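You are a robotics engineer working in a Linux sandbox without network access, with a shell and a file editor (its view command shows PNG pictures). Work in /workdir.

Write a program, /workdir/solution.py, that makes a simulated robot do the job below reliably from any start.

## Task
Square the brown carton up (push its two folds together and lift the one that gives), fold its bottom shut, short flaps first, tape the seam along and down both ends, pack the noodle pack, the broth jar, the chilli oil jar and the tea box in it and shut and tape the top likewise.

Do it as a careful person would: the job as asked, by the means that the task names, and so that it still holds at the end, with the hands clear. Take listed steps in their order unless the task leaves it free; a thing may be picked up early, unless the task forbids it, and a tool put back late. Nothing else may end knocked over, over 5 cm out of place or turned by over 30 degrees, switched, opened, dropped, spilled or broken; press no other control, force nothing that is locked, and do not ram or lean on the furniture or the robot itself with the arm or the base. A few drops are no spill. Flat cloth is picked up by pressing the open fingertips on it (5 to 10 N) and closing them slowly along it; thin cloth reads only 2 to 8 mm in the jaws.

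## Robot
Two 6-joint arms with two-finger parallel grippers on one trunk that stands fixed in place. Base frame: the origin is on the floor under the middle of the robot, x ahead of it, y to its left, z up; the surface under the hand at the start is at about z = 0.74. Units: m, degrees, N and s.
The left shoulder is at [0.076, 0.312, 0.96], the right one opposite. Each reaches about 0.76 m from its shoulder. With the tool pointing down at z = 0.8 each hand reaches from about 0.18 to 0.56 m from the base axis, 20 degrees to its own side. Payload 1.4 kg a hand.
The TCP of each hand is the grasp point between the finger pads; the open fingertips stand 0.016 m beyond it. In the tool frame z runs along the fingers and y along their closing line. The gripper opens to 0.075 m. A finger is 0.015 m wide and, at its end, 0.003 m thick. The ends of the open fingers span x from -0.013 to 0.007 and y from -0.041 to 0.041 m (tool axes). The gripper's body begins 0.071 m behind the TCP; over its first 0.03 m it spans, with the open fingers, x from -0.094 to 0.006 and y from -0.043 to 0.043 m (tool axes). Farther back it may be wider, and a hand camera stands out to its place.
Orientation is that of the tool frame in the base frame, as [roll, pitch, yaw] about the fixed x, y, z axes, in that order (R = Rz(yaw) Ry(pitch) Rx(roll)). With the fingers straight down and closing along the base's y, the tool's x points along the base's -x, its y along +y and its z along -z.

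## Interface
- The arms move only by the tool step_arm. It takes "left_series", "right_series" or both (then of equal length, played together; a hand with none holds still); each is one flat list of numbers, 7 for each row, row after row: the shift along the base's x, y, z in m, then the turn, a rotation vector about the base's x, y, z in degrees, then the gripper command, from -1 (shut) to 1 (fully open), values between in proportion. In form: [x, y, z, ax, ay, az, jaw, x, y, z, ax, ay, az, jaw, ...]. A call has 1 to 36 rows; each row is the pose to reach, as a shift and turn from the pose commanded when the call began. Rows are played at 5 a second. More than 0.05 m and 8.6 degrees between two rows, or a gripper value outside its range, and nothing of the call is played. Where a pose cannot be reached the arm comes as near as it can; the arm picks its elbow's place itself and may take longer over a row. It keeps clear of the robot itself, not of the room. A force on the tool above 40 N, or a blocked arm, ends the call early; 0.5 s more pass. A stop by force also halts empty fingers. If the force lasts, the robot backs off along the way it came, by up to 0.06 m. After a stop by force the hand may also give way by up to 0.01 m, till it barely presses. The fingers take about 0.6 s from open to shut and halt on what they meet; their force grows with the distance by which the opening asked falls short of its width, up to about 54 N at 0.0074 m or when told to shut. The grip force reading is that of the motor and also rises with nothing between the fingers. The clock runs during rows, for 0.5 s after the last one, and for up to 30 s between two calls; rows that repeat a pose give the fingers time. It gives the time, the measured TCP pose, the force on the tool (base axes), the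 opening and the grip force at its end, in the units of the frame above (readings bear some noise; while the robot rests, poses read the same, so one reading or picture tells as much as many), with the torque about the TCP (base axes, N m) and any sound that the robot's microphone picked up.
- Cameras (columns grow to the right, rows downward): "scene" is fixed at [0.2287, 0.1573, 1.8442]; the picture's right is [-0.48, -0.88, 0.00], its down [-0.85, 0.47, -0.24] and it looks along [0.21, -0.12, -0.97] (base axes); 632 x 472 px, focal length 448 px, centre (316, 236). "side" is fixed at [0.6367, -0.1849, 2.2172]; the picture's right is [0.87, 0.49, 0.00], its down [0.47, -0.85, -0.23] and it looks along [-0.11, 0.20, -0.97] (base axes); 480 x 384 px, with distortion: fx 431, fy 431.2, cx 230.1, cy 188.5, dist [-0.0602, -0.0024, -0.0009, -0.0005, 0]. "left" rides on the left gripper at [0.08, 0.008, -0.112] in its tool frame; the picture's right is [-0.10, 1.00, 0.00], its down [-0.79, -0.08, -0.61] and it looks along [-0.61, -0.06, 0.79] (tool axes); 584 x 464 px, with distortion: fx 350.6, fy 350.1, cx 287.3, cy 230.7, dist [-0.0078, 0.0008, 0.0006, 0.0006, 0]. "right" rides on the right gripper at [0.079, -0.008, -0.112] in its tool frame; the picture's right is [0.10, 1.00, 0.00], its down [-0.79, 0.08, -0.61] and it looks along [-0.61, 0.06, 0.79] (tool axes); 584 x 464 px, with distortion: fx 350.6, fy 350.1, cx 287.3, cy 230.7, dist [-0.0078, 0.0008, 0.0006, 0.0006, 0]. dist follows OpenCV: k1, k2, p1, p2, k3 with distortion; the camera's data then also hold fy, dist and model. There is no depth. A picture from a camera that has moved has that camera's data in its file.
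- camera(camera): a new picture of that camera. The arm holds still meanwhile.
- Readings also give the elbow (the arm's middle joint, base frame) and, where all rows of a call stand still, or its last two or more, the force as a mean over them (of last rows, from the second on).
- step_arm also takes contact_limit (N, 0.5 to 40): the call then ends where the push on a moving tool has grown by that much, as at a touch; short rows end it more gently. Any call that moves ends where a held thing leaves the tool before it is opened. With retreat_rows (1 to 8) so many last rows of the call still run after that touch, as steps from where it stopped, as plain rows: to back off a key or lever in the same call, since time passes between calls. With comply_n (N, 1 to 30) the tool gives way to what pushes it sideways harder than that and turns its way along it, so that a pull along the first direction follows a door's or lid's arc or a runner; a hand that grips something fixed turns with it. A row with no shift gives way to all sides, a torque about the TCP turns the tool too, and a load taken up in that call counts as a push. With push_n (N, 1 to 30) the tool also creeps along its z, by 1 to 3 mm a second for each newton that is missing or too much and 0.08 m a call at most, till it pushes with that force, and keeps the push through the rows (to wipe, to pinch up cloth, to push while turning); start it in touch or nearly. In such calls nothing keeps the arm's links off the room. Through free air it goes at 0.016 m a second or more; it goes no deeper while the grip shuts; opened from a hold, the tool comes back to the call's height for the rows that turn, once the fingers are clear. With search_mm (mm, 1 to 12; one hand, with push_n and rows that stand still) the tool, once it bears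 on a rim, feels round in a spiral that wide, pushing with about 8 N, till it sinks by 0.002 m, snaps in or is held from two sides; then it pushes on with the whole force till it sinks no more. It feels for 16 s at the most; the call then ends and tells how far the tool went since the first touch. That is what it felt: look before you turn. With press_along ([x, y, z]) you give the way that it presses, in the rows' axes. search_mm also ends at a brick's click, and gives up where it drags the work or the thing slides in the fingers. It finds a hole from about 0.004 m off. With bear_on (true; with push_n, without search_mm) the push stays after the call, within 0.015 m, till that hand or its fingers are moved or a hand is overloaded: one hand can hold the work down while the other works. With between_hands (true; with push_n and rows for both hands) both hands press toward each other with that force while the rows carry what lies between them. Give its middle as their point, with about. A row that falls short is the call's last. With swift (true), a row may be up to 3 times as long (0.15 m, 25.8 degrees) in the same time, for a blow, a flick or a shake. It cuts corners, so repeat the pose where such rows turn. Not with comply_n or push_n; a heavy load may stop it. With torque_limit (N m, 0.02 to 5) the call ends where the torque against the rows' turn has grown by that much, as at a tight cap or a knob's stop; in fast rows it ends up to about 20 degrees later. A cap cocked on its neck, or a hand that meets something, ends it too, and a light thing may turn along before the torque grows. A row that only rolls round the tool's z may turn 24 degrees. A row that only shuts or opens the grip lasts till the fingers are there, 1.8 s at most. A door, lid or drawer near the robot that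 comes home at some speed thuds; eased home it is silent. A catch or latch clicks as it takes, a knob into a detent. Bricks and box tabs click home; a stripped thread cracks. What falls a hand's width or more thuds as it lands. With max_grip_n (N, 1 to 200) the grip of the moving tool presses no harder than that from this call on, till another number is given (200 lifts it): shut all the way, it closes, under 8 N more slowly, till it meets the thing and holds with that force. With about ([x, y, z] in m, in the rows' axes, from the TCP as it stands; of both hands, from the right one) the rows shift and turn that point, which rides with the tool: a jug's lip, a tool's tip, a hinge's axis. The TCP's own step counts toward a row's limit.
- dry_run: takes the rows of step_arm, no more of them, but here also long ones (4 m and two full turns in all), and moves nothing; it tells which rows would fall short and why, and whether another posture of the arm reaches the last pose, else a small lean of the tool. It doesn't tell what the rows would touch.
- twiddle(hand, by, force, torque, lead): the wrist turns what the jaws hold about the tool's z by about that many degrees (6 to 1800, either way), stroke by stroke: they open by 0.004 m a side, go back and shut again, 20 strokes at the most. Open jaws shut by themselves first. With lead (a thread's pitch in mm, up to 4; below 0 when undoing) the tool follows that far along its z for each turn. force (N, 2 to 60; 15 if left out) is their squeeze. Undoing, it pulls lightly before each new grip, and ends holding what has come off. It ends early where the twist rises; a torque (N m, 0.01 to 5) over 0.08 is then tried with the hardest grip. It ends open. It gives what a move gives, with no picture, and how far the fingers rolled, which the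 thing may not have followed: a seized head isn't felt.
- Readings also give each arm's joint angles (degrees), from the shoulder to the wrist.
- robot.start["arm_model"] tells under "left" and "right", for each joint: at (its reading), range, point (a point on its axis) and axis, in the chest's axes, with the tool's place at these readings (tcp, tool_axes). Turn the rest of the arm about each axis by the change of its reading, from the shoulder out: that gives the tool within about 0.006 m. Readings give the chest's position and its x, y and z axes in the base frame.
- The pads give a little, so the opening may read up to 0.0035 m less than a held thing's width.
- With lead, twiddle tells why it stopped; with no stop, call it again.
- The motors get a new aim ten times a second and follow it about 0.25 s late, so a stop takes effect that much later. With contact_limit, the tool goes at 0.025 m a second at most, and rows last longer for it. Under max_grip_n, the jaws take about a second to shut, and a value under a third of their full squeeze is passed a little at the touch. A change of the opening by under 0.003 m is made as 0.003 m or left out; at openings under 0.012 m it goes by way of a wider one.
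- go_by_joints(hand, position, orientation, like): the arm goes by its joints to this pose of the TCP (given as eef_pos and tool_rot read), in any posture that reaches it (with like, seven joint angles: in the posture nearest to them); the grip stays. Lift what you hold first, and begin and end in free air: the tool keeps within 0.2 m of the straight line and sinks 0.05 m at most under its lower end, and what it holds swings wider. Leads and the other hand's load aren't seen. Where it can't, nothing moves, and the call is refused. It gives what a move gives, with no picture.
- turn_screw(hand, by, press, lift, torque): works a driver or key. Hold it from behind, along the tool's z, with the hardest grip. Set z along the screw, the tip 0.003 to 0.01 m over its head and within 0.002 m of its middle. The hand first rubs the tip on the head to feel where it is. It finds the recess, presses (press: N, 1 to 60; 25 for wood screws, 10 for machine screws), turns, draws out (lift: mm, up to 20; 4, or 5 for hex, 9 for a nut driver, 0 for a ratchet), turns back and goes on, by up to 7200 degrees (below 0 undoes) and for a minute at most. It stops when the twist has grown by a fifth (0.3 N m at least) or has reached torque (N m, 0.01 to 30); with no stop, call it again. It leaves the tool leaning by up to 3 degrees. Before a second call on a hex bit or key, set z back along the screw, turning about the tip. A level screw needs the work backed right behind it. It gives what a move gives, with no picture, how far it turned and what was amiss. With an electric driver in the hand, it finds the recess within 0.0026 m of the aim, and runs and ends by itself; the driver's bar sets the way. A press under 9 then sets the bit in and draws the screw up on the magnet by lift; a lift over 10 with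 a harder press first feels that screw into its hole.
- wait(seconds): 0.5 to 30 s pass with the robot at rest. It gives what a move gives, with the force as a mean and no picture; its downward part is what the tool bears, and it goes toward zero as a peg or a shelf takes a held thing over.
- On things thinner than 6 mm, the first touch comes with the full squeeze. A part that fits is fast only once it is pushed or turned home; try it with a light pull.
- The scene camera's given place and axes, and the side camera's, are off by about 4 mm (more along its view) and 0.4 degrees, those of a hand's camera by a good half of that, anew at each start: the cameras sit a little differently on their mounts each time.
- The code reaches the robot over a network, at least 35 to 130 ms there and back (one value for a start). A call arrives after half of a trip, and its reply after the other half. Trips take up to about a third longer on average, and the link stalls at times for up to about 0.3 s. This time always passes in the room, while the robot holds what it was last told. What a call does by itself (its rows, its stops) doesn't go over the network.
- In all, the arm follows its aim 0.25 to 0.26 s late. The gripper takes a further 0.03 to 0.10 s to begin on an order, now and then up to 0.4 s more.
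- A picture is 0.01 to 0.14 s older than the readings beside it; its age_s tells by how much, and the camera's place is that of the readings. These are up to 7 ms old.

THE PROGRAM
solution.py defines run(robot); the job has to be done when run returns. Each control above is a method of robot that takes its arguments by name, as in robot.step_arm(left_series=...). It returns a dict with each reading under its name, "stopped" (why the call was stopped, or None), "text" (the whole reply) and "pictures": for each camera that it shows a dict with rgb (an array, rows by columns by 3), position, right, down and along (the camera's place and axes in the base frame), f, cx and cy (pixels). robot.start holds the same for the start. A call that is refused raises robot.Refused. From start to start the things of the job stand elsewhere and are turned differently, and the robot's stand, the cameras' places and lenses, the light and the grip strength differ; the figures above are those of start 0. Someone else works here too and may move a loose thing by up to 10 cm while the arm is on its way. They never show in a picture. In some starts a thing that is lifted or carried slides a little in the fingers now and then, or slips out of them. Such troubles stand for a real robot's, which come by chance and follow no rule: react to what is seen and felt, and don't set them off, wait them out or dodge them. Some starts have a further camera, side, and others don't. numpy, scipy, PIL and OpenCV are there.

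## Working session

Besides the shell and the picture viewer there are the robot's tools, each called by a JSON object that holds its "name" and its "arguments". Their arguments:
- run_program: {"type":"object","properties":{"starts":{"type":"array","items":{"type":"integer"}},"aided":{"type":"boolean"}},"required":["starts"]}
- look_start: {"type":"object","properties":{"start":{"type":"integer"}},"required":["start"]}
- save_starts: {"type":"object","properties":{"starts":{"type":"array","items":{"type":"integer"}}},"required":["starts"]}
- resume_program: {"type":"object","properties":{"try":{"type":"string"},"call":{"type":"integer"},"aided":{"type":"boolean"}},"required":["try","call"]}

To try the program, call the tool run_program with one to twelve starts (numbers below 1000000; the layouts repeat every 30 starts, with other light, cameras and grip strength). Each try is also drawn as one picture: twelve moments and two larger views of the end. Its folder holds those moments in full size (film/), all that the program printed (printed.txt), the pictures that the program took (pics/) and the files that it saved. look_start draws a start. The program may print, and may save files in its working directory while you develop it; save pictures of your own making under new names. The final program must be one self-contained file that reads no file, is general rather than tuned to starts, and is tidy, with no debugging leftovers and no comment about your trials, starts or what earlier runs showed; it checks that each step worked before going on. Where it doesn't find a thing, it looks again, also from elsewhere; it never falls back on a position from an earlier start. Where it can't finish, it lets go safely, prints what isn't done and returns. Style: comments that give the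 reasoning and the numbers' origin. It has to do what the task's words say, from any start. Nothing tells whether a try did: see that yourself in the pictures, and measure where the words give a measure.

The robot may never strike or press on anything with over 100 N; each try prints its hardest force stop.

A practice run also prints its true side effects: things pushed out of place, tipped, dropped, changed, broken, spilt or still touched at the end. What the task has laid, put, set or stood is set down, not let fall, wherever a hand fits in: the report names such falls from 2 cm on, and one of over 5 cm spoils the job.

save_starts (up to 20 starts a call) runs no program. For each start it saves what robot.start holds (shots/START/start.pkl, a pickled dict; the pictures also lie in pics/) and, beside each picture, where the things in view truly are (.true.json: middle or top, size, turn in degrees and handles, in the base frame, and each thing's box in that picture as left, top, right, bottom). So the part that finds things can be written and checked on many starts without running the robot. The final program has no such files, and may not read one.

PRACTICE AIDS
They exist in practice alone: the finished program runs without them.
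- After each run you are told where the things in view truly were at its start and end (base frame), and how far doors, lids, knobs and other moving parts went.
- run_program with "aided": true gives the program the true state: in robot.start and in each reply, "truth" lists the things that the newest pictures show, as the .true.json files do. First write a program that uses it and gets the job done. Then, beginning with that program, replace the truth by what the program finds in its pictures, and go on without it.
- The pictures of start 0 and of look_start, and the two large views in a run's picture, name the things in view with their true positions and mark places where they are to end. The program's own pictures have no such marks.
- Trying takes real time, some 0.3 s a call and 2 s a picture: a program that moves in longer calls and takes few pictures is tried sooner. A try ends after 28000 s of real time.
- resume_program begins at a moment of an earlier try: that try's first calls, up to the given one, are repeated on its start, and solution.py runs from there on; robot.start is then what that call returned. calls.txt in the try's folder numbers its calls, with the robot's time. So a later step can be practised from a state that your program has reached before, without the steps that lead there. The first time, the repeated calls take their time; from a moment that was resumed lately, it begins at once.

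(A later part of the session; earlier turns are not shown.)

View /workdir/dev/img/m.png

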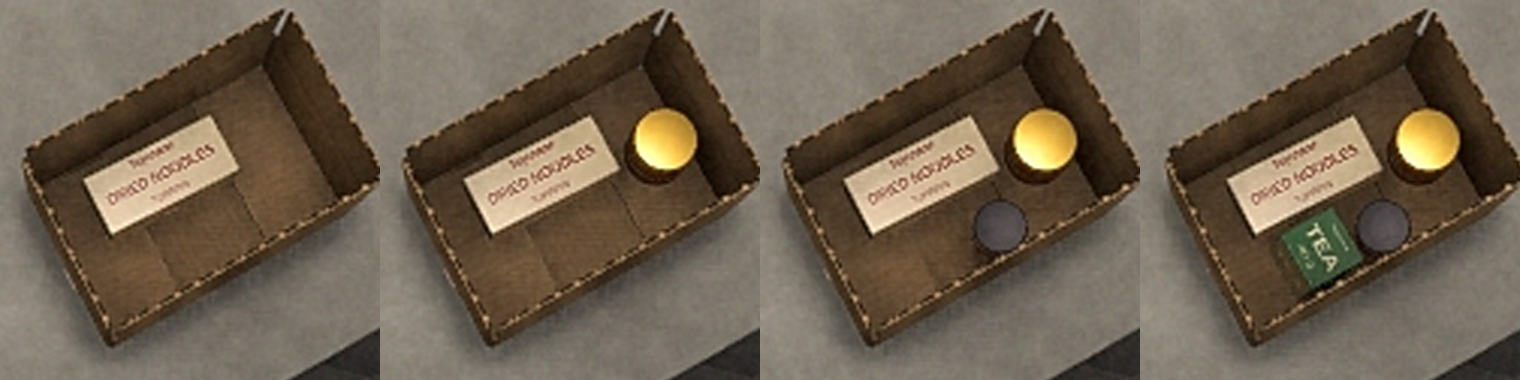

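```bash
cd /workdir; wc -l src/*.py exp/s5.py; cat mk; cat exp/s5.py; cat src/dev.py
```

```text
   186 src/a_geom.py
   291 src/b_motion.py
   191 src/c_shapes.py
   386 src/d_vision.py
   119 src/dev.py
   120 src/e_plan.py
   238 src/f_scene.py
   263 src/g_handle.py
   275 src/h_carton.py
   231 src/i_fold.py
   115 src/j_tape.py
    71 src/k_pack.py
    13 exp/s5.py
  2499 total
#!/usr/bin/env python3
# mk experiment.py [run_prefix checkpoint]  -> solution.py (library + dev helpers + experiment); all starts of that run are embedded
import sys,glob,pickle
parts=sorted(glob.glob('/workdir/src/[a-y]_*.py'))+['/workdir/src/dev.py']+['/workdir/exp/'+f for f in sys.argv[1].split(',')]
s=''.join(open(f).read() for f in parts); R=[]
for run,ck in zip(sys.argv[2::2],sys.argv[3::2]):
    if ck[0]=='@':
        e=[e for k,name,a,e in pickle.load(open(glob.glob(f'/workdir/runs/{run}*/log.pkl')[0],'rb')) if k==int(ck[1:])][0]
        R.append(pickle.dumps((int(ck[1:]),e['scene'],None)).hex())
    for f in sorted(glob.glob(f'/workdir/runs/{run}*/ck_{ck}.pkl')):
        b=open(f,'rb').read(); R.append(b.hex()); print('resume',f.split('/')[-2],pickle.loads(b)[0])
if R: s+=f'\nRESUME={R!r}\n'
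compile(s,'solution.py','exec'); open('/workdir/solution.py','w').write(s)
def main(sc, extra):
    c=sc.carton
    if not sc.known:
        sc.survey(); clear_away(sc); checkpoint('clear'); note(errors())
    if c.state[SHEAR]<20: square_up(sc); checkpoint('square')
    if c.posture=='lying': stand_up(sc); checkpoint('stood')
    if c.state[5]<50: fold_shorts(sc); bring(sc,TAPE_AT,TAPE_YAW); checkpoint('shorts')
    if c.state[4]<30: fold_longs(sc); print(cstate()); checkpoint('longs')
    if c.state[4]<89: (tape2(sc,extra) if sc.right.held else tape(sc)); print(cstate()); checkpoint('taped')
    if c.posture!='upright': clear_away(sc); turn_over(sc); print(cstate()); checkpoint('upright')
    if any(g in sc.known for g in sc.goods): pack(sc)
    if c.state[9]<30: fold_shorts(sc); print(cstate()); checkpoint('tshorts')
    if c.state[8]<30: fold_longs(sc); print(cstate()); checkpoint('tlongs')

# ---- development only
import pickle, sys, os, time, io
np.set_printoptions(precision=3, suppress=True, linewidth=200)
QUIET=['out of reach','leant']
class Spy:
    """Logs every call; counts calls so that checkpoints can be resumed."""
    def __init__(s, robot, n0=0):
        s._r = robot; s.start = robot.start; s.Refused = robot.Refused; s.n = n0; s.log = []; s.truth = robot.start.get('truth', []); s.clock = 0; s.rd=robot.start; s.known={}
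    def __getattr__(s, name):
        f = getattr(s._r, name)
        def call(**k):
            r = f(**k); s.n += 1; s.truth = r.get('truth', []); s.clock = r.get('clock', s.clock)
            if r['stopped']: print(f'  ({s.n}) STOP', r['stopped'][:150])
            for line in r['text'].split('\n'):
                if any(w in line for w in QUIET): print(f'  ({s.n})', line.replace('approached as far as the arm can','')[:170])
            e = {a: b for a, b in r.items() if a not in ('pictures',)}
            if name == 'camera':
                p = r['pictures'][k['camera']]
                cv2.imwrite(f"c{s.n:04d}_{k['camera']}.jpg", p['rgb'][:, :, ::-1], [1, 97, cv2.IMWRITE_JPEG_SAMPLING_FACTOR, 0x111111])
                e['cam'] = {a: b for a, b in p.items() if a != 'rgb'}; e['scene']=freeze(SCENE[0])
            s.known.update({t['name']:t for t in s.truth})
            s.log.append((s.n, name, k, e))
            return r
        return call
    def dump(s):
        pickle.dump(s.log, open('log.pkl', 'wb'))
SCENE=[None]
def freeze(sc):
    T=[sc.carton,sc.gun]+sc.goods
    return pickle.dumps(dict(hands={h.side:{k:(v if k!='held' else v and v.name) for k,v in h.__dict__.items() if k!='rig'} for h in sc.hands},
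        cams={n:{k:v for k,v in c.__dict__.items() if k!='hand'} for n,c in sc.cameras.items()},
        things={t.name:{k:v for k,v in t.__dict__.items() if k not in('shape','colours','dots','size','weight','period','spread')} for t in T}, known=[t.name for t in sc.known],
        reading={k:v for k,v in sc.rig.reading.items() if k not in('pictures','truth','text','arm_model')}, extra={k:v for k,v in sc.__dict__.items() if k in getattr(sc,'KEEP',())}))
def thaw(spy,b):
    d=pickle.loads(b); spy.start={**d['reading'],**spy.start,'pictures':{}}; sc=Scene(spy); T={t.name:t for t in [sc.carton,sc.gun]+sc.goods}
    for h in sc.hands: h.__dict__.update(d['hands'][h.side]); h.held=T.get(h.held)
    for n,c in d['cams'].items():
        k=Camera.__new__(Camera); k.__dict__.update(c); k.hand=getattr(sc.rig,n,None); sc.cameras[n]=k
        if k.hand: k.error=k.hand.error
    sc.fixed=[c for c in sc.cameras.values() if not c.hand]
    for n,t in d['things'].items(): T[n].__dict__.update(t)
    sc.known=[T[n] for n in d['known']]; sc.__dict__.update(d['extra']); return sc
def checkpoint(name, extra=None):
    sc=SCENE[0]; pickle.dump((sc.rig.robot.n, freeze(sc), extra), open(f'ck_{name}.pkl', 'wb'))
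    print(f'== {name} call {sc.rig.robot.n} t={sc.rig.robot.clock:.0f} cpu={time.process_time():.0f}')
def begin(robot):
    ck=None
    if 'RESUME' in globals():
        key=lambda r:np.r_[r['left_eef_pos'],r['right_eef_pos']]; C=[pickle.loads(bytes.fromhex(x)) for x in RESUME]
        ck=min(C,key=lambda c:norm(key(pickle.loads(c[1])['reading'])-key(robot.start))) if 'left_eef_pos' in robot.start else C[0]
    spy = Spy(robot, ck[0] if ck else 0)
    SCENE[0]=thaw(spy,ck[1]) if ck else Scene(spy)
    return SCENE[0], (ck[2] if ck else None)
def truth(cam=None):
    r=SCENE[0].rig.robot
    if cam: r.camera(camera=cam)
    return {t['name'].replace('brown carton ', ''): t for t in r.truth}
def show(tag, *hands):
    sc=SCENE[0]; o = f'({sc.rig.robot.n}) {tag}'
    for h in hands or sc.hands:
        o += f" |{h.side[0]} {np.round(h.at, 3)} e{np.round((h.at - h.aim) * 1000).astype(int)} F{np.round(h.force, 1)}"
        if h.width > 0.001 and h.jaw < opening(h.width) - 0.03: o += f' w{h.width}'
    print(o)
def flaps():
    t=truth(); return ' '.join(f"{''.join(w[0] for w in k.split())}={v['now']:.0f}" for k,v in sorted(t.items()) if 'now' in v and abs(v['now'])>2.5)
def errors(*things):
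    sc=SCENE[0]; K=sc.rig.robot.known; o=''
    for t in things or sc.known:
        tr=K.get({'tape gun':'red tape gun','carton':'brown carton inside'}.get(t.name,t.name))
        if not tr: o+=f' {t.name[:3]} ?'; continue
        c=np.array(tr.get('centre',tr.get('top')))
        if t is sc.carton and t.posture=='lying': u=Rz(tr['yaw'])@X; c=c+.039*cross(Z,u)+.07*cosd(t.state[SHEAR])*u
        o+=f" {t.name[:3]} {np.round(t.state[:2]-1000*c[:2]).astype(int)}"+(f"{wrap(t.yaw-tr['yaw'],t.period):.0f}" if t.period else '')
    return o
SLACK=[]
_j=Hand.joints
def _joints(self,p,R):
    SLACK.append((round(slack(self.solve(p-R@self.point,R))),self.side[0],self.rig.robot.n)); return _j(self,p,R)
Hand.joints=_joints
def slacks(lim=3):
    o={}
    for s,h,n in SLACK:
        if s<lim: o[(n,h)]=min(s,o.get((n,h),99))
    if o: print('slack',' '.join(f'{n}{h}:{s}' for (n,h),s in o.items()))
def run(robot):
    sc, extra = begin(robot)
    try: main(sc, extra)
    except Exception as e:
        import traceback; print(f'({sc.rig.robot.n})',''.join(traceback.format_exception(e)[-4:])[-600:])
    finally: sc.rig.robot.dump(); slacks()
def cstate():
    sc=SCENE[0]; c=sc.carton; r=sc.rig.robot; t={k.replace('brown carton ',''):v for k,v in r.known.items()}; n=truth()
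    o=f'({r.n}) {c.posture} {np.round(c.state).astype(int).tolist()}'
    for k,v in n.items():
        if 'wall' in k and 'now' in v: o+=f" shear {180-v['now'] if 'back' in k else v['now']:.0f}"; break
    i=n.get('inside')
    if i: o+=f" in {i['top']} {i['yaw']}"
    return o+' '+' '.join(f"{''.join(w[0] for w in k.split()[:2])}={v['now']:.0f}" for k,v in sorted(n.items()) if 'flap' in k and abs(v['now'])>2.5)
_w=globals().get('watch')
def watch(sc,**k):
    f=_w(sc,**k); note(cstate(),f'sup {f.support:.2f} n{f.count} d{np.round(f.doubt[:4],1)}'); return f
def note(*a):
    print(*a,file=open('notes.txt','a'))

def gunerr():
    sc=SCENE[0]; t=truth().get('red tape gun'); g=sc.gun
    if t is None or g.grip is None: return 'gun -'
    p,G=compose(sc.right.tcp,g.grip); a,n=seam(sc.carton); e=np.array(t['centre'])-p; hd=np.array(t['handles'][0])-np.array(t['centre'])
    m=G@vec(-.0934,-.0182,0)
    return f"gun e(s,l,z) {np.round(1000*vec(e@a,e@n,e[2])).astype(int)} handle {np.round(1000*vec((hd-m)@a,(hd-m)@n,(hd-m)[2])).astype(int)} tilt {t['tilt']}"
def itemerr(h):
    t=truth().get(h.held.name)
    return '-' if t is None else f"e{np.round(1000*(vec(*t['centre'])-compose(h.tcp,h.held.grip)[0]))} tilt {t['tilt']}"
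def packed():
    sc=SCENE[0]; t=truth('scene'); K=sc.rig.robot.known; i=K['brown carton inside']; a=Rz(wrap(i['yaw']-90,180)+90)@X; n=cross(a,Z); o=f"{i['top']} {i['yaw']}"
    for g in sc.goods:
        if g not in sc.known and g.name in t: d=vec(*t[g.name]['centre'])-i['top']; o+=f" | {g.name[:3]} {d@a*1e3:.0f},{d@n*1e3:.0f},{d[2]*1e3:.0f} tilt {t[g.name]['tilt']}"+(f" yaw {wrap(t[g.name]['yaw']-i['yaw'],g.period):.0f}" if g.period else '')
    return o
```

```bash
cd /workdir; cat src/j_tape.py src/k_pack.py
```

```text
# ---------------------------------------------------------------- taping

# With the camera toward the gun's nose the wrist has slack all along the seam.
TAPING_GRASP = Grasp(HANDLE, tool(Ry(-15) @ -Z, X), 0.022)


def fetch_gun(scene):
    """Get the gun into the right hand; gives the pose in which it lay."""
    gun, right = scene.gun, scene.right
    area = [Solid(drum(*scene.carton.centre[:2], (0.6, 0.9), 0.32))]
    retrying(scene, right, gun, lambda: take(scene, right, gun, [TAPING_GRASP], vec(0.36, -0.36), area))
    return gun.pose()


def hold_shut(scene, lid):
    """The left hand comes down astride the long flaps' edges; whether it has pressed both shut."""
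    left = scene.left
    left.point = TIP
    scene.reach({left: (lid.at(0.04, 0, 0.085), leaning(lid.along, 40))}, jaw=opening(0.06))
    left.go(To(lid.at(0.04, 0, 0.04), speed=0.05), To(lid.at(0.04, 0, 0.025), push=-9 * Z, jaw=opening(0.044)),
            To(lid.at(0.04, 0, 0.008), push=-16 * Z, jaw=opening(0.032), speed=0.04), rest=0.6)
    show('astride',left); note(cstate())
    return norm(left.at - left.aim) < 0.015


def lay_tape(scene, lid):
    """Roll the tape up the right end, along the seam and down the left end, and cut it.

    It rips audibly as it comes off the roll, and snaps when the roller gets 8 cm from where it
    last stuck. The roller would jump at the corners, so it is lifted round them.
    """
    (left, right), along = scene.hands, lid.along
    wall, top, low = HALF[1] + 0.013, 0.017, -0.052         # for the roller's middle; it is 22 mm thick

    def roller(s, z, push=0 * Z, **pace):
        # The handle leans ahead more and more, so that the roller leads at the second end too.
        return To(lid.at(s, 0, z), gun_axes(np.interp(s, (-0.06, 0.09), (0, 62))), push=push, **{'speed': 0.035, **pace})

    def gun_axes(lean):
        nose = -cosd(lean) * Z - sind(lean) * along
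        return np.column_stack([nose, cross(nose, lid.across), -lid.across]) @ scene.gun.grip[1].T

    def roll(*stops, rips=0):
        done = right.go(*stops)
        a = right.at - lid.middle
        print(f"{a@along*1e3:.0f},{a@lid.across*1e3:.0f},{a[2]*1e3:.0f} F{right.force@along:.1f},{right.force[2]:.1f}" + ' R' * scene.rig.heard.count(' rip') + ' SNAP' * ('snap' in scene.rig.heard), end=' | '); note(gunerr(), cstate())
        if not right.holds:
            raise Slipped
        return done and 'snap' not in scene.rig.heard and scene.rig.heard.count(' rip') >= rips

    def position():
        return (right.at - lid.middle) @ along
    right.point = compose(scene.gun.grip, (ROLLER, np.eye(3)))[0]
    stop = roller(-wall - 0.025, low)
    scene.reach({right: (stop.p, stop.R)})
    print(gunerr())
    if not hold_shut(scene, lid) or not roll(roller(-wall, low), roller(-wall, low, 5.5 * along, time=1)):
        return False
    first = position()
    if not roll(roller(first, -0.004, 5.5 * along), rips=1):
        return False
    if not roll(roller(first - 0.002, -0.002, time=0.6), roller(first - 0.006, top + 0.012), roller(first + 0.027, top + 0.01),
                roller(first + 0.027, top, -7 * Z, time=0.8), roller(-0.055, top, -7 * Z), rips=1):
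        return False
    # The tape now holds the flaps, and the left hand only has to keep the carton from sliding.
    aside = lid.at(0, 0.05, 0.006)
    left.go(To(push=0 * Z), To(left.aim + 0.03 * Z, speed=0.06),
            To(aside + 0.03 * Z, tool(-Z - 0.84 * lid.across - 0.7 * along, along), jaw=-1), To(aside, speed=0.05), To(push=-18 * Z))
    if not roll(*[roller(s, top, -7 * Z, speed=0.04) for s in np.linspace(-0.03, 0.1, 6)], rips=3):
        return False
    level_ = right.at[2] - lid.middle[2] - top
    if not roll(roller(0.1, top + 0.004, time=0.6), roller(wall + 0.01, top + 0.006), roller(wall + 0.01, -0.006),
                roller(wall, -0.006, -5 * along, time=0.8)):
        return False
    last = position()
    if not roll(roller(last, low - 0.003, -5 * along), rips=1):
        return False
    # Tipping the handle back brings the blade onto the tape.
    for lean in (50, 42, 34, 26):
        if not roll(To(R=gun_axes(lean), spin=20)):
            break
    return 'snap' in scene.rig.heard


def tape(scene):
    carton, (left, right) = scene.carton, scene.hands
    bring(scene, TAPE_AT, TAPE_YAW)
    scene.rest(left)
    lay = fetch_gun(scene)
    checkpoint('gun', lay)
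    return tape2(scene, lay)


def tape2(scene, lay):
    carton, (left, right) = scene.carton, scene.hands
    watch(scene)
    lid = Lid(carton)
    done = lay_tape(scene, lid)
    print(done)
    back_off(scene, {right: 0.025 * unit(level(right.at - lid.middle))})
    back_off(scene, {left: 0.05 * Z + 0.02 * lid.across})
    lid.expect(90, lid.along, -lid.along, lid.across, -lid.across)
    scene.rest(left)
    right.go(To(level(right.aim, lid.middle[2] + 0.05)))
    park_gun(scene, lay)


def park_gun(scene, lay):
    """Lay the gun down out of the way, or else where it lay."""
    gun, right = scene.gun, scene.right
    room = scene.room(right, gun)
    spots = sorted(places(scene, gun, -1, work_area(scene)), key=lambda pose: norm(pose[0][:2] - (0.42, -0.45)))
    put_down(scene, right, next((spot for spot in spots if ease(room, spot, TAPING_GRASP) > 8), lay), TAPING_GRASP)


# ---------------------------------------------------------------- packing

# Each thing's place along and across the seam (m), its heading from the seam's, and by how many
# degrees the hand leans it toward the robot. The hands then pass walls and neighbours by 6 mm.
SLOTS = {'noodle pack': (0.016, 0.033, 180, 19), 'broth jar': (-0.077, 0, 0, 0),
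         'chilli oil jar': (-0.021, -0.037, -90, 0), 'tea box': (0.039, -0.032, -90, 0)}
FLOOR = TABLE + 0.01                # two layers of card that lie loosely


def slot(carton, thing, leant=True):
    """A thing's pose in the carton; leant, it stands on its near lower edge."""
    along, across = seam(carton)
    s, l, yaw, lean = SLOTS[thing.name]
    R = Rz(heading(along) + yaw)
    edge = -thing.size[1] / 2 * across - thing.size[2] / 2 * Z
    tip = turn(-lean * leant * along)
    return level(carton.centre + s * along + l * across, FLOOR + thing.size[2] / 2) + edge - tip @ edge, tip @ R


def lower_in(scene, hand, thing):
    """Set what the hand holds into its slot; False, and out again, if it meets something on the way."""
    carton, hand.point = scene.carton, TCP
    over = (HINGE[0] + FLAP + 0.025 + carton.centre[2] - FLOOR) * Z
    p, R = compose(slot(carton, thing), inverse(thing.grip))
    scene.reach({hand: (p + over, R)})
    before = carton.centre
    with contextlib.suppress(Lost):
        scene.locate(carton)
    note('moved', 1000*(carton.centre-before), cstate())
    if norm(carton.centre - before) > 0.015:
        return False
    p, R = compose(slot(carton, thing), inverse(thing.grip))
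    # In steps of 3 cm, a hand that lands on an edge presses with 12 N at the most.
    for k in np.linspace(1, 0.05, 7):
        hand.go(To(p + k * over, R, speed=0.06))
        if not hand.holds:
            raise Slipped
        note(thing.name, np.round(1000*(hand.at-hand.aim)), hand.width, cstate().split('shear')[-1], itemerr(hand))
        if hand.at[2] - hand.aim[2] > 0.012:
            hand.go(To(p + over, speed=0.08))
            return False
        if k > 0.8:
            scene.rig.settle(hand)
    release(scene, hand, slot(carton, thing), thing.size[1] + 0.009)
    note('released', np.round(1000*(hand.at-p)), hand.width, cstate().split('shear')[-1])
    hand.go(To(p - 0.025 * R[:, 2] * vec(0, 0, 1) - 0.012 * R[:, 2] * vec(1, 1, 0), speed=0.04), To(p + over - 0.02 * Z, speed=0.08))
    return True


def pack(scene):
    carton = scene.carton
    for thing in scene.goods:
        hand = hand_for(scene, thing)
        if thing not in scene.known:
            continue

        def step():
            if not hand.held:
                bring(scene, FOLD_AT, 90)
                scene.rest()
                area = [Solid(block((0.2, 0.5), (-0.2, 0.2), (0.6, 0.9)))]
                if not take(scene, hand, thing, packing_grasps(thing), vec(0.32, 0.3 * hand.sign), area):
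                    return False
            watch(scene)
            return lower_in(scene, hand, thing)
        retrying(scene, hand, thing, step)
        scene.known.remove(thing)
        scene.rest(hand)
        print(thing.name, packed()); checkpoint(thing.name[:3])
```

```bash
cd /workdir; cat src/f_scene.py src/e_plan.py
```

```text
# ---------------------------------------------------------------- the scene


class Scene:
    """The things on the table, the cameras that find them, and the arms' ways between them."""

    def __init__(self, robot):
        self.rig = Rig(robot)
        self.hands = self.left, self.right = self.rig.hands
        self.cameras = {name: Camera(name, picture, getattr(self.rig, name, None))
                        for name, picture in robot.start['pictures'].items()}
        self.fixed = [c for c in self.cameras.values() if not c.hand]
        self.carton, self.gun = Carton(), tape_gun()
        self.goods = [packet('noodle pack', (0.115, 0.05, 0.042), 'cream', 180, 0.8),
                      jar('broth jar', 0.052, 0.066, 'brown', 'gold', 1.2),
                      jar('chilli oil jar', 0.044, 0.058, 'red', 'black', 0.9),
                      packet('tea box', (0.048, 0.048, 0.06), 'green', 90, 0.5)]
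        self.known = []             # the things whose place is known
        self.sides = [-0.55, 0.55]  # no wall is nearer than the robot's stand needs
        self.rng = np.random.default_rng(0)

    def parts(self, *but):
        return [p for t in self.known if t not in but and t.grip is None for p in t.parts()]

    def other(self, hand):
        return self.right if hand is self.left else self.left

    def room(self, hand, *but, alone=False, back=0.66):
        return Room(hand, self.parts(*but), None if alone else self.other(hand), self.sides, back)

    def note(self, thing, state):
        """Take in where a thing was found. The table reaches on beyond it."""
        thing.state = state
        self.known += [] if thing in self.known else [thing]
        y = np.vstack(thing.parts())[:, 1]
        self.sides = [min(self.sides[0], y.min() - 0.07), max(self.sides[1], y.max() + 0.07)]

    # ---- travelling

    def travel(self, goals, jaw=None, but=(), **options):
        """Swing hands through free air to joint angles, together if they keep to their sides."""
        def stops(hand, route):
            widths = [] if jaw is None else [To(jaw=jaw, time=0.2)]
            # The arm cuts corners, so it halts at each.
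            return widths + [s for q in route for s in (To(q=q, speed=0.22, spin=60), To(q=q, time=0.2))]

        def plan(hand, alone=False):
            width = max(hand.width, 0 if jaw is None else (jaw + 1) * 0.0375)
            return self.room(hand, *but, alone=alone, **options).route(hand.q, goals[hand], width)

        def inmost(hand, route):
            swept = [q for a, b in zip([hand.q] + route, route) for q in np.linspace(a, b, 5)]
            return min((hand.sign * p[:, 1] - r).min() for p, r in (body(hand, q, hand.width) for q in swept))
        for _ in range(2 * len(goals)):
            routes = {h: plan(h, True) for h in goals} if len(goals) == 2 else {}
            if not routes or None in routes.values() or sum(inmost(h, r) for h, r in routes.items()) < 0.05:
                routes = next(({h: r} for h, r in ((h, plan(h)) for h in goals) if r), None)
            if not routes:
                raise Stuck(f'there is no clear way for the {next(iter(goals)).side} arm')
            starts = {h: h.q for h in routes}
            done = self.rig.go({h: stops(h, r) for h, r in routes.items()})
            if any(h.held and not h.holds for h in routes):
                raise Slipped
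            if done:
                goals = {h: q for h, q in goals.items() if h not in routes}
            elif self.rig.reading['stopped']:
                self.rig.go({h: [To(q=h.q + (q - h.q) * min(1, 0.04 / (stride(q, h.q) + 1e-6)))] for h, q in starts.items()})
                break
            if not goals:
                return
        raise Stuck('something is in the way of an arm')

    def reach(self, poses, **options):
        """Bring hands' working points to poses through free air."""
        self.travel({h: h.joints(*pose) for h, pose in poses.items()}, **options)
        self.rig.settle(*poses)

    def rest(self, *hands, **options):
        self.travel({h: resting(h) for h in hands or self.hands}, **options)

    # ---- looking

    def shoot(self, camera, thing=None):
        picture = self.rig.robot.camera(camera=camera.name)['pictures'][camera.name]
        view = View(camera, self.hands, camera.joints(picture) if camera.hand else None)
        view.hide(self.parts())
        view.develop(picture['rgb'])
        view.hide(self.parts(thing))
        return view

    def glance(self, thing, count=2):
        """Pictures from the cameras that should show the most of a thing's outline."""
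        shares = {}
        for camera in self.cameras.values():
            view = View(camera, self.hands)
            view.hide(self.parts(thing))
            shares[camera] = view.worth(thing)
        best = sorted(shares, key=shares.get, reverse=True)[:count]
        return [self.shoot(c, thing) for c in best if c is best[0] or shares[c] > 0.3 * shares[best[0]]]

    def peek(self, hand, target, thing, distances):
        """A picture of a place from a hand's camera that is brought there, or None."""
        options = viewpoints(self.room(hand), target, distances, 12, self.rng)
        for q in sorted(options, key=lambda q: stride(q, hand.q))[:4]:
            try:
                self.travel({hand: q})
            except Stuck:
                continue
            return self.shoot(self.cameras[hand.side], thing)
        return None

    def follow(self, thing, views, spread):
        """The best fit at a thing's last place or within the 10 cm that someone may move it."""
        fit = Fit(thing, views, thing.state, spread)
        if fit.good and fit.support > 0.8:
            return fit
        yaws = thing.yaw + np.arange(-45, 46, 7.5) if thing.period else [0]
        score, state = search(thing, views, thing.state, 0.13, yaws)
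        moved = Fit(thing, views, state, spread)
        return moved if score > 0.2 and moved.good and (moved.count > fit.count or not fit.good) else fit

    def discover(self, thing, views):
        """The best fit of a thing anywhere on the table, or None."""
        best, merit = None, 0.15
        for view in views:
            view.hide(self.parts(thing))
        for place in blobs(thing, views, 5):
            state = np.r_[1000 * place, 0 if thing.state is None else thing.state[2:]]
            centre = thing.pose(state)[0]
            near = sorted((v for v in views if v.shows(centre)), key=lambda v: -v.worth(thing, state))[:3]
            if not near:
                continue
            _, state = search(thing, near, state, 0.02 + 0.4 * thing.size[0], np.arange(0, thing.period or 1, 15))
            score, state = search(thing, near, state, 0.03, state[2] + np.arange(-10, 11, 5) * bool(thing.period))
            if score > merit:
                fit = Fit(thing, near, state, thing.spread)
                if fit.good and score * fit.support > merit:
                    best, merit = fit, score * fit.support
        return best

    def locate(self, thing, spread=None, free=()):
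        """See where a thing is now; if need be, the free hands go and look. Gives the fit."""
        spread = thing.spread if spread is None else spread
        views = self.glance(thing)
        for attempt in range(4):
            fit = self.follow(thing, views, spread)
            if fit.good:
                thing.state = fit.state
                return fit
            if not free:
                break
            hand = sorted(free, key=lambda h: -h.sign * thing.centre[1])[attempt // 2 % len(free)]
            view = self.peek(hand, thing.centre, thing, (0.26 + thing.size[0] / 2, 0.45))
            views = ([view] if view else []) + [self.shoot(c, thing) for c in self.fixed[:1]]
        raise Lost(f'the {thing.name} is not to be seen')

    def find(self, things, views, free):
        """Look for things all over the table: in given views, then with the free hands' cameras."""
        places = [vec(x, y, TABLE) for x, y in ((0.5, -0.38), (0.5, 0.33), (0.48, 0), (0.68, -0.2),
                                                (0.68, 0.2), (0.33, -0.3), (0.33, 0.3), (0.55, -0.5))]
        self.known = [t for t in self.known if t not in things]
        while True:
            for thing in things:
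                fit = thing not in self.known and self.discover(thing, views)
                if fit:
                    self.note(thing, fit.state)
            missing = [t.name for t in things if t not in self.known]
            if not missing:
                return
            if not places:
                raise Stuck('not found: ' + ', '.join(missing))
            place = min(places, key=lambda p: sum(v.shows(p) for v in views))
            places = [p for p in places if p is not place]
            view = self.peek(max(free, key=lambda h: h.sign * place[1]), place, None, (0.35, 0.5))
            views = views + [self.shoot(c) for c in self.fixed[:1]] + ([view] if view else [])

    def survey(self):
        """Find the flat carton, calibrate arms and cameras on it, then find the other things."""
        carton = self.carton
        self.rest(jaw=1)
        for _ in range(3):
            views = [self.shoot(c) for c in self.fixed]
            self.find([carton], views, self.hands)
            self.orient(views)
            for thing in [self.gun] + self.goods:       # known things are left out of its outline
                fit = thing not in self.known and self.discover(thing, views)
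                if fit:
                    self.note(thing, fit.state)
            for view in views:
                view.hide(self.parts(carton))
            before = Fit(carton, views, carton.state, carton.spread)
            for hand in self.hands:
                views += self.circle(hand)
            after = self.follow(carton, [self.shoot(c, carton) for c in self.fixed], carton.spread)
            if before.good and norm(after.state[:3] - before.state[:3]) > 4:
                continue                                # someone moved it meanwhile
            shares = calibrate(carton, views)
            if np.median(shares) > 0.6:
                self.orient(views)
                self.find([self.gun] + self.goods, views + [self.shoot(c) for c in self.fixed], self.hands)
                return
        raise Stuck('the cameras do not agree on where the carton is')

    def circle(self, hand, count=8):
        """Pictures of the carton from arm postures that differ as much as they can."""
        options = np.array(viewpoints(self.room(hand), self.carton.centre, (0.3, 0.5), 150, self.rng))
        chosen, views = [hand.q], []
        for _ in range(count):
            apart = cdist(options / options.std(0), np.array(chosen) / options.std(0)).min(1)
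            chosen.append(options[apart.argmax()])
        chosen = chosen[1:]
        while chosen:
            q = chosen.pop(int(np.argmin([stride(q, hand.q) for q in chosen])))
            try:
                self.travel({hand: q})
            except Stuck:
                continue
            views.append(self.shoot(self.cameras[hand.side], self.carton))
        self.rest(hand)
        return views

    def orient(self, views):
        """The flat carton's outline fits either way round; the dark slots between its flaps tell."""
        def darkness(state):
            p, R = self.carton.pose(state)
            # The upper layer is a short wall and then a long one; its slots lie between them.
            slots = block(((SHORT - LONG) / 2,), np.r_[-0.105:-0.05:12j, 0.05:0.105:12j], (CARD,))
            depths = []
            for view in views:
                at = view.pixels(p + (slots[:, None] + np.linspace(-0.016, 0.016, 17)[:, None] * X) @ R.T)
                columns, rows = np.moveaxis(np.round(at[view.inside(at).all(1)]).astype(int), -1, 0)
                light = view.colour[rows, columns, 2][(view.hidden[rows, columns] == 0).all(1)]
                depths += list(np.median(light, 1) - light.min(1))
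            return np.mean(depths) if depths else 0
        self.carton.state = max((self.carton.state + np.r_[0, 0, a, np.zeros(9)] for a in (0, 180)), key=darkness)
        self.carton.state[2] = wrap(self.carton.yaw + 90) - 90


# ---------------------------------------------------------------- keeping clear


class Solid:
    """A convex obstacle."""

    def __init__(self, corners):
        self.planes = np.unique(np.round(ConvexHull(corners).equations, 6), axis=0)
        self.low, self.high = corners.min(0), corners.max(0)

    def gap(self, points, radii):
        return float(((points @ self.planes[:, :3].T + self.planes[:, 3]).max(1) - radii).min())


# The robot's own stand, pole and shoulders, which it refuses to come near.
STAND = [Solid(part) for part in (block((-0.3, 0.17), (-0.45, 0.45), (0.6, 0.865)), drum(-0.04, 0, (0.8, 2), 0.09),
                                  drum(0.06, 0.3, (0.8, 1.02), 0.13), drum(0.06, -0.3, (0.8, 1.02), 0.13))]
HAND_DOTS = {}


def body(hand, q, width):
    """Balls that cover the arm from the elbow on, the hand, and what it holds."""
    step = int(round(width / 0.005))
    if step not in HAND_DOTS:
        HAND_DOTS[step] = dots(gripper(step * 0.005), 0.02)
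    points = HAND_DOTS[step]
    if hand.held:
        points = np.vstack([points, placed([hand.held.dots], *hand.held.grip)[0]])
    p, R = hand.pose(q)
    centres, radii = limbs(hand.side, q + hand.error[:6])
    return np.vstack([centres[6:], p + points @ R.T]), np.r_[radii[6:], np.zeros(len(points))]


class Room:
    """What one arm has to keep clear of."""

    # From things and from the other arm; and from the table enough to pass over a packet or a
    # jar, in case someone has moved one.
    MARGIN = vec(0.02, 0.05, 0.085)

    def __init__(self, hand, parts, other, sides, back):
        # Beyond the things stands the leaflet, leaning back, and there may be walls at the sides.
        bounds = [np.vstack([block((back, 1.5), (-1, 1), (TABLE,)), block((back + 0.12, 1.5), (-1, 1), (1.04,))]),
                  block((-1, 2), (-2, sides[0] + 0.015), (0, 2)), block((-1, 2), (sides[1] - 0.015, 2), (0, 2))]
        self.hand, self.solids = hand, STAND + [Solid(p) for p in bounds + parts]
        self.margin = np.r_[np.full(len(self.solids), self.MARGIN[0]), self.MARGIN[1],
                            0.03 if hand.held else self.MARGIN[2]]                  # a load goes low
        self.other = None if other is None else body(other, other.q, other.width)

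    def all_gaps(self, q, width):
        """Clearances from each solid, from the other arm and from the table, up to 0.1 m."""
        points, radii = body(self.hand, q, width)
        low, high = points.min(0) - 0.1, points.max(0) + 0.1
        things = [s.gap(points, radii) if (s.low < high).all() and (s.high > low).all() else 0.1 for s in self.solids]
        arm = 0.1
        if self.other and abs(np.median(self.other[0][:, 1]) - np.median(points[:, 1])) < 0.6:
            arm = (cdist(points[::2], self.other[0][::2]) - radii[::2, None] - self.other[1][::2]).min()
        return np.minimum(np.r_[things, arm, (points[:, 2] - radii).min() - TABLE], 0.1)

    def gaps(self, q, width):
        """Clearances from the nearest solid, from the other arm and from the table."""
        gaps = self.all_gaps(q, width)
        return np.r_[gaps[:-2].min(), gaps[-2:]]

    def route(self, start, goal, width):
        """The shortest clear route by way of poses above, behind or beside the straight one, or None."""
        hand, ends = self.hand, [(q, self.all_gaps(q, width)) for q in (start, goal)]

        @functools.cache
        def clear(a, b, care):
            """Whether a swing keeps a share of the margins; near the ends, as much as these have."""
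            steps = np.linspace(a, b, int(stride(vec(*a), vec(*b)) / 0.025) + 2)[:0:-1]
            for q in (q for first in range(4) for q in steps[first::4]):
                need = np.minimum.reduce([care * self.margin] + [gaps + 0.1 * care * stride(q, end) for end, gaps in ends])
                if (self.all_gaps(q, width) < need - 0.004).any():
                    return False
            return True

        def ways_out(q):
            p, R = hand.pose(q)
            side = hand.sign * Y
            shifts = [0.06 * Z, 0.13 * Z, 0.22 * Z, -0.07 * R[:, 2], 0.1 * (Z - R[:, 2]), 0.08 * (Z + side),
                      0.08 * (Z - side), 0.08 * (Z - X), 0.16 * Z + 0.1 * (side - X)]
            found = [hand.solve(p + shift, R) for shift in shifts]
            # Where the tool cannot keep its direction, the shoulder alone lifts it.
            found += [q - vec(0, 15, 0, 0, 0, 0), q - vec(0, 25, 10, 0, 0, 0)]
            return [[]] + [[w] for w in found if slack(w) > 3]
        choices = ways_out(start), ways_out((start + goal) / 2) + [[resting(hand)]], ways_out(goal)
        routes = [[start] + out + middle + into + [goal] for out, middle, into in itertools.product(*choices)]
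        routes.sort(key=lambda r: sum(stride(a, b) + 0.03 for a, b in zip(r, r[1:])))
        return next((r[1:] for care in (1, 0.5) for r in routes
                     if all(clear(tuple(a), tuple(b), care) for a, b in zip(r, r[1:]))), None)


def stride(a, b):
    """About how far the hand goes between two sets of joint angles (each with its lever in m)."""
    return norm(np.radians(b - a) * vec(0.4, 0.4, 0.35, 0.25, 0.18, 0.12))


def resting(hand):
    """Joint angles with the hand raised and aside, out of the cameras' way."""
    return ik(hand.side, vec(0.3, 0.39 * hand.sign, 1.03), Rz(20 * hand.sign) @ Ry(-10) @ DOWN)


def viewpoints(room, target, distances, count, rng):
    """Joint angles, clear of everything, from which the hand's camera sees a point from above."""
    hand, found = room.hand, []
    # The fingers leave the view free from 4 to 37 degrees off their own direction.
    sight = tool(vec(-sind(22), 0, cosd(22)), X)
    for _ in range(60 * count):
        ray = unit(np.r_[rng.normal(size=2) * 0.6, -1])
        R = tool(ray, rng.normal(size=3)) @ sight.T
        q = hand.solve(target - rng.uniform(*distances) * ray - R @ vec(0.08, 0, -0.112), R)
        if ray[2] < -0.6 and slack(q) > 8 and (room.gaps(q, hand.width) >= Room.MARGIN + 0.01).all():
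            found.append(q)
            if len(found) == count:
                break
    return found
```

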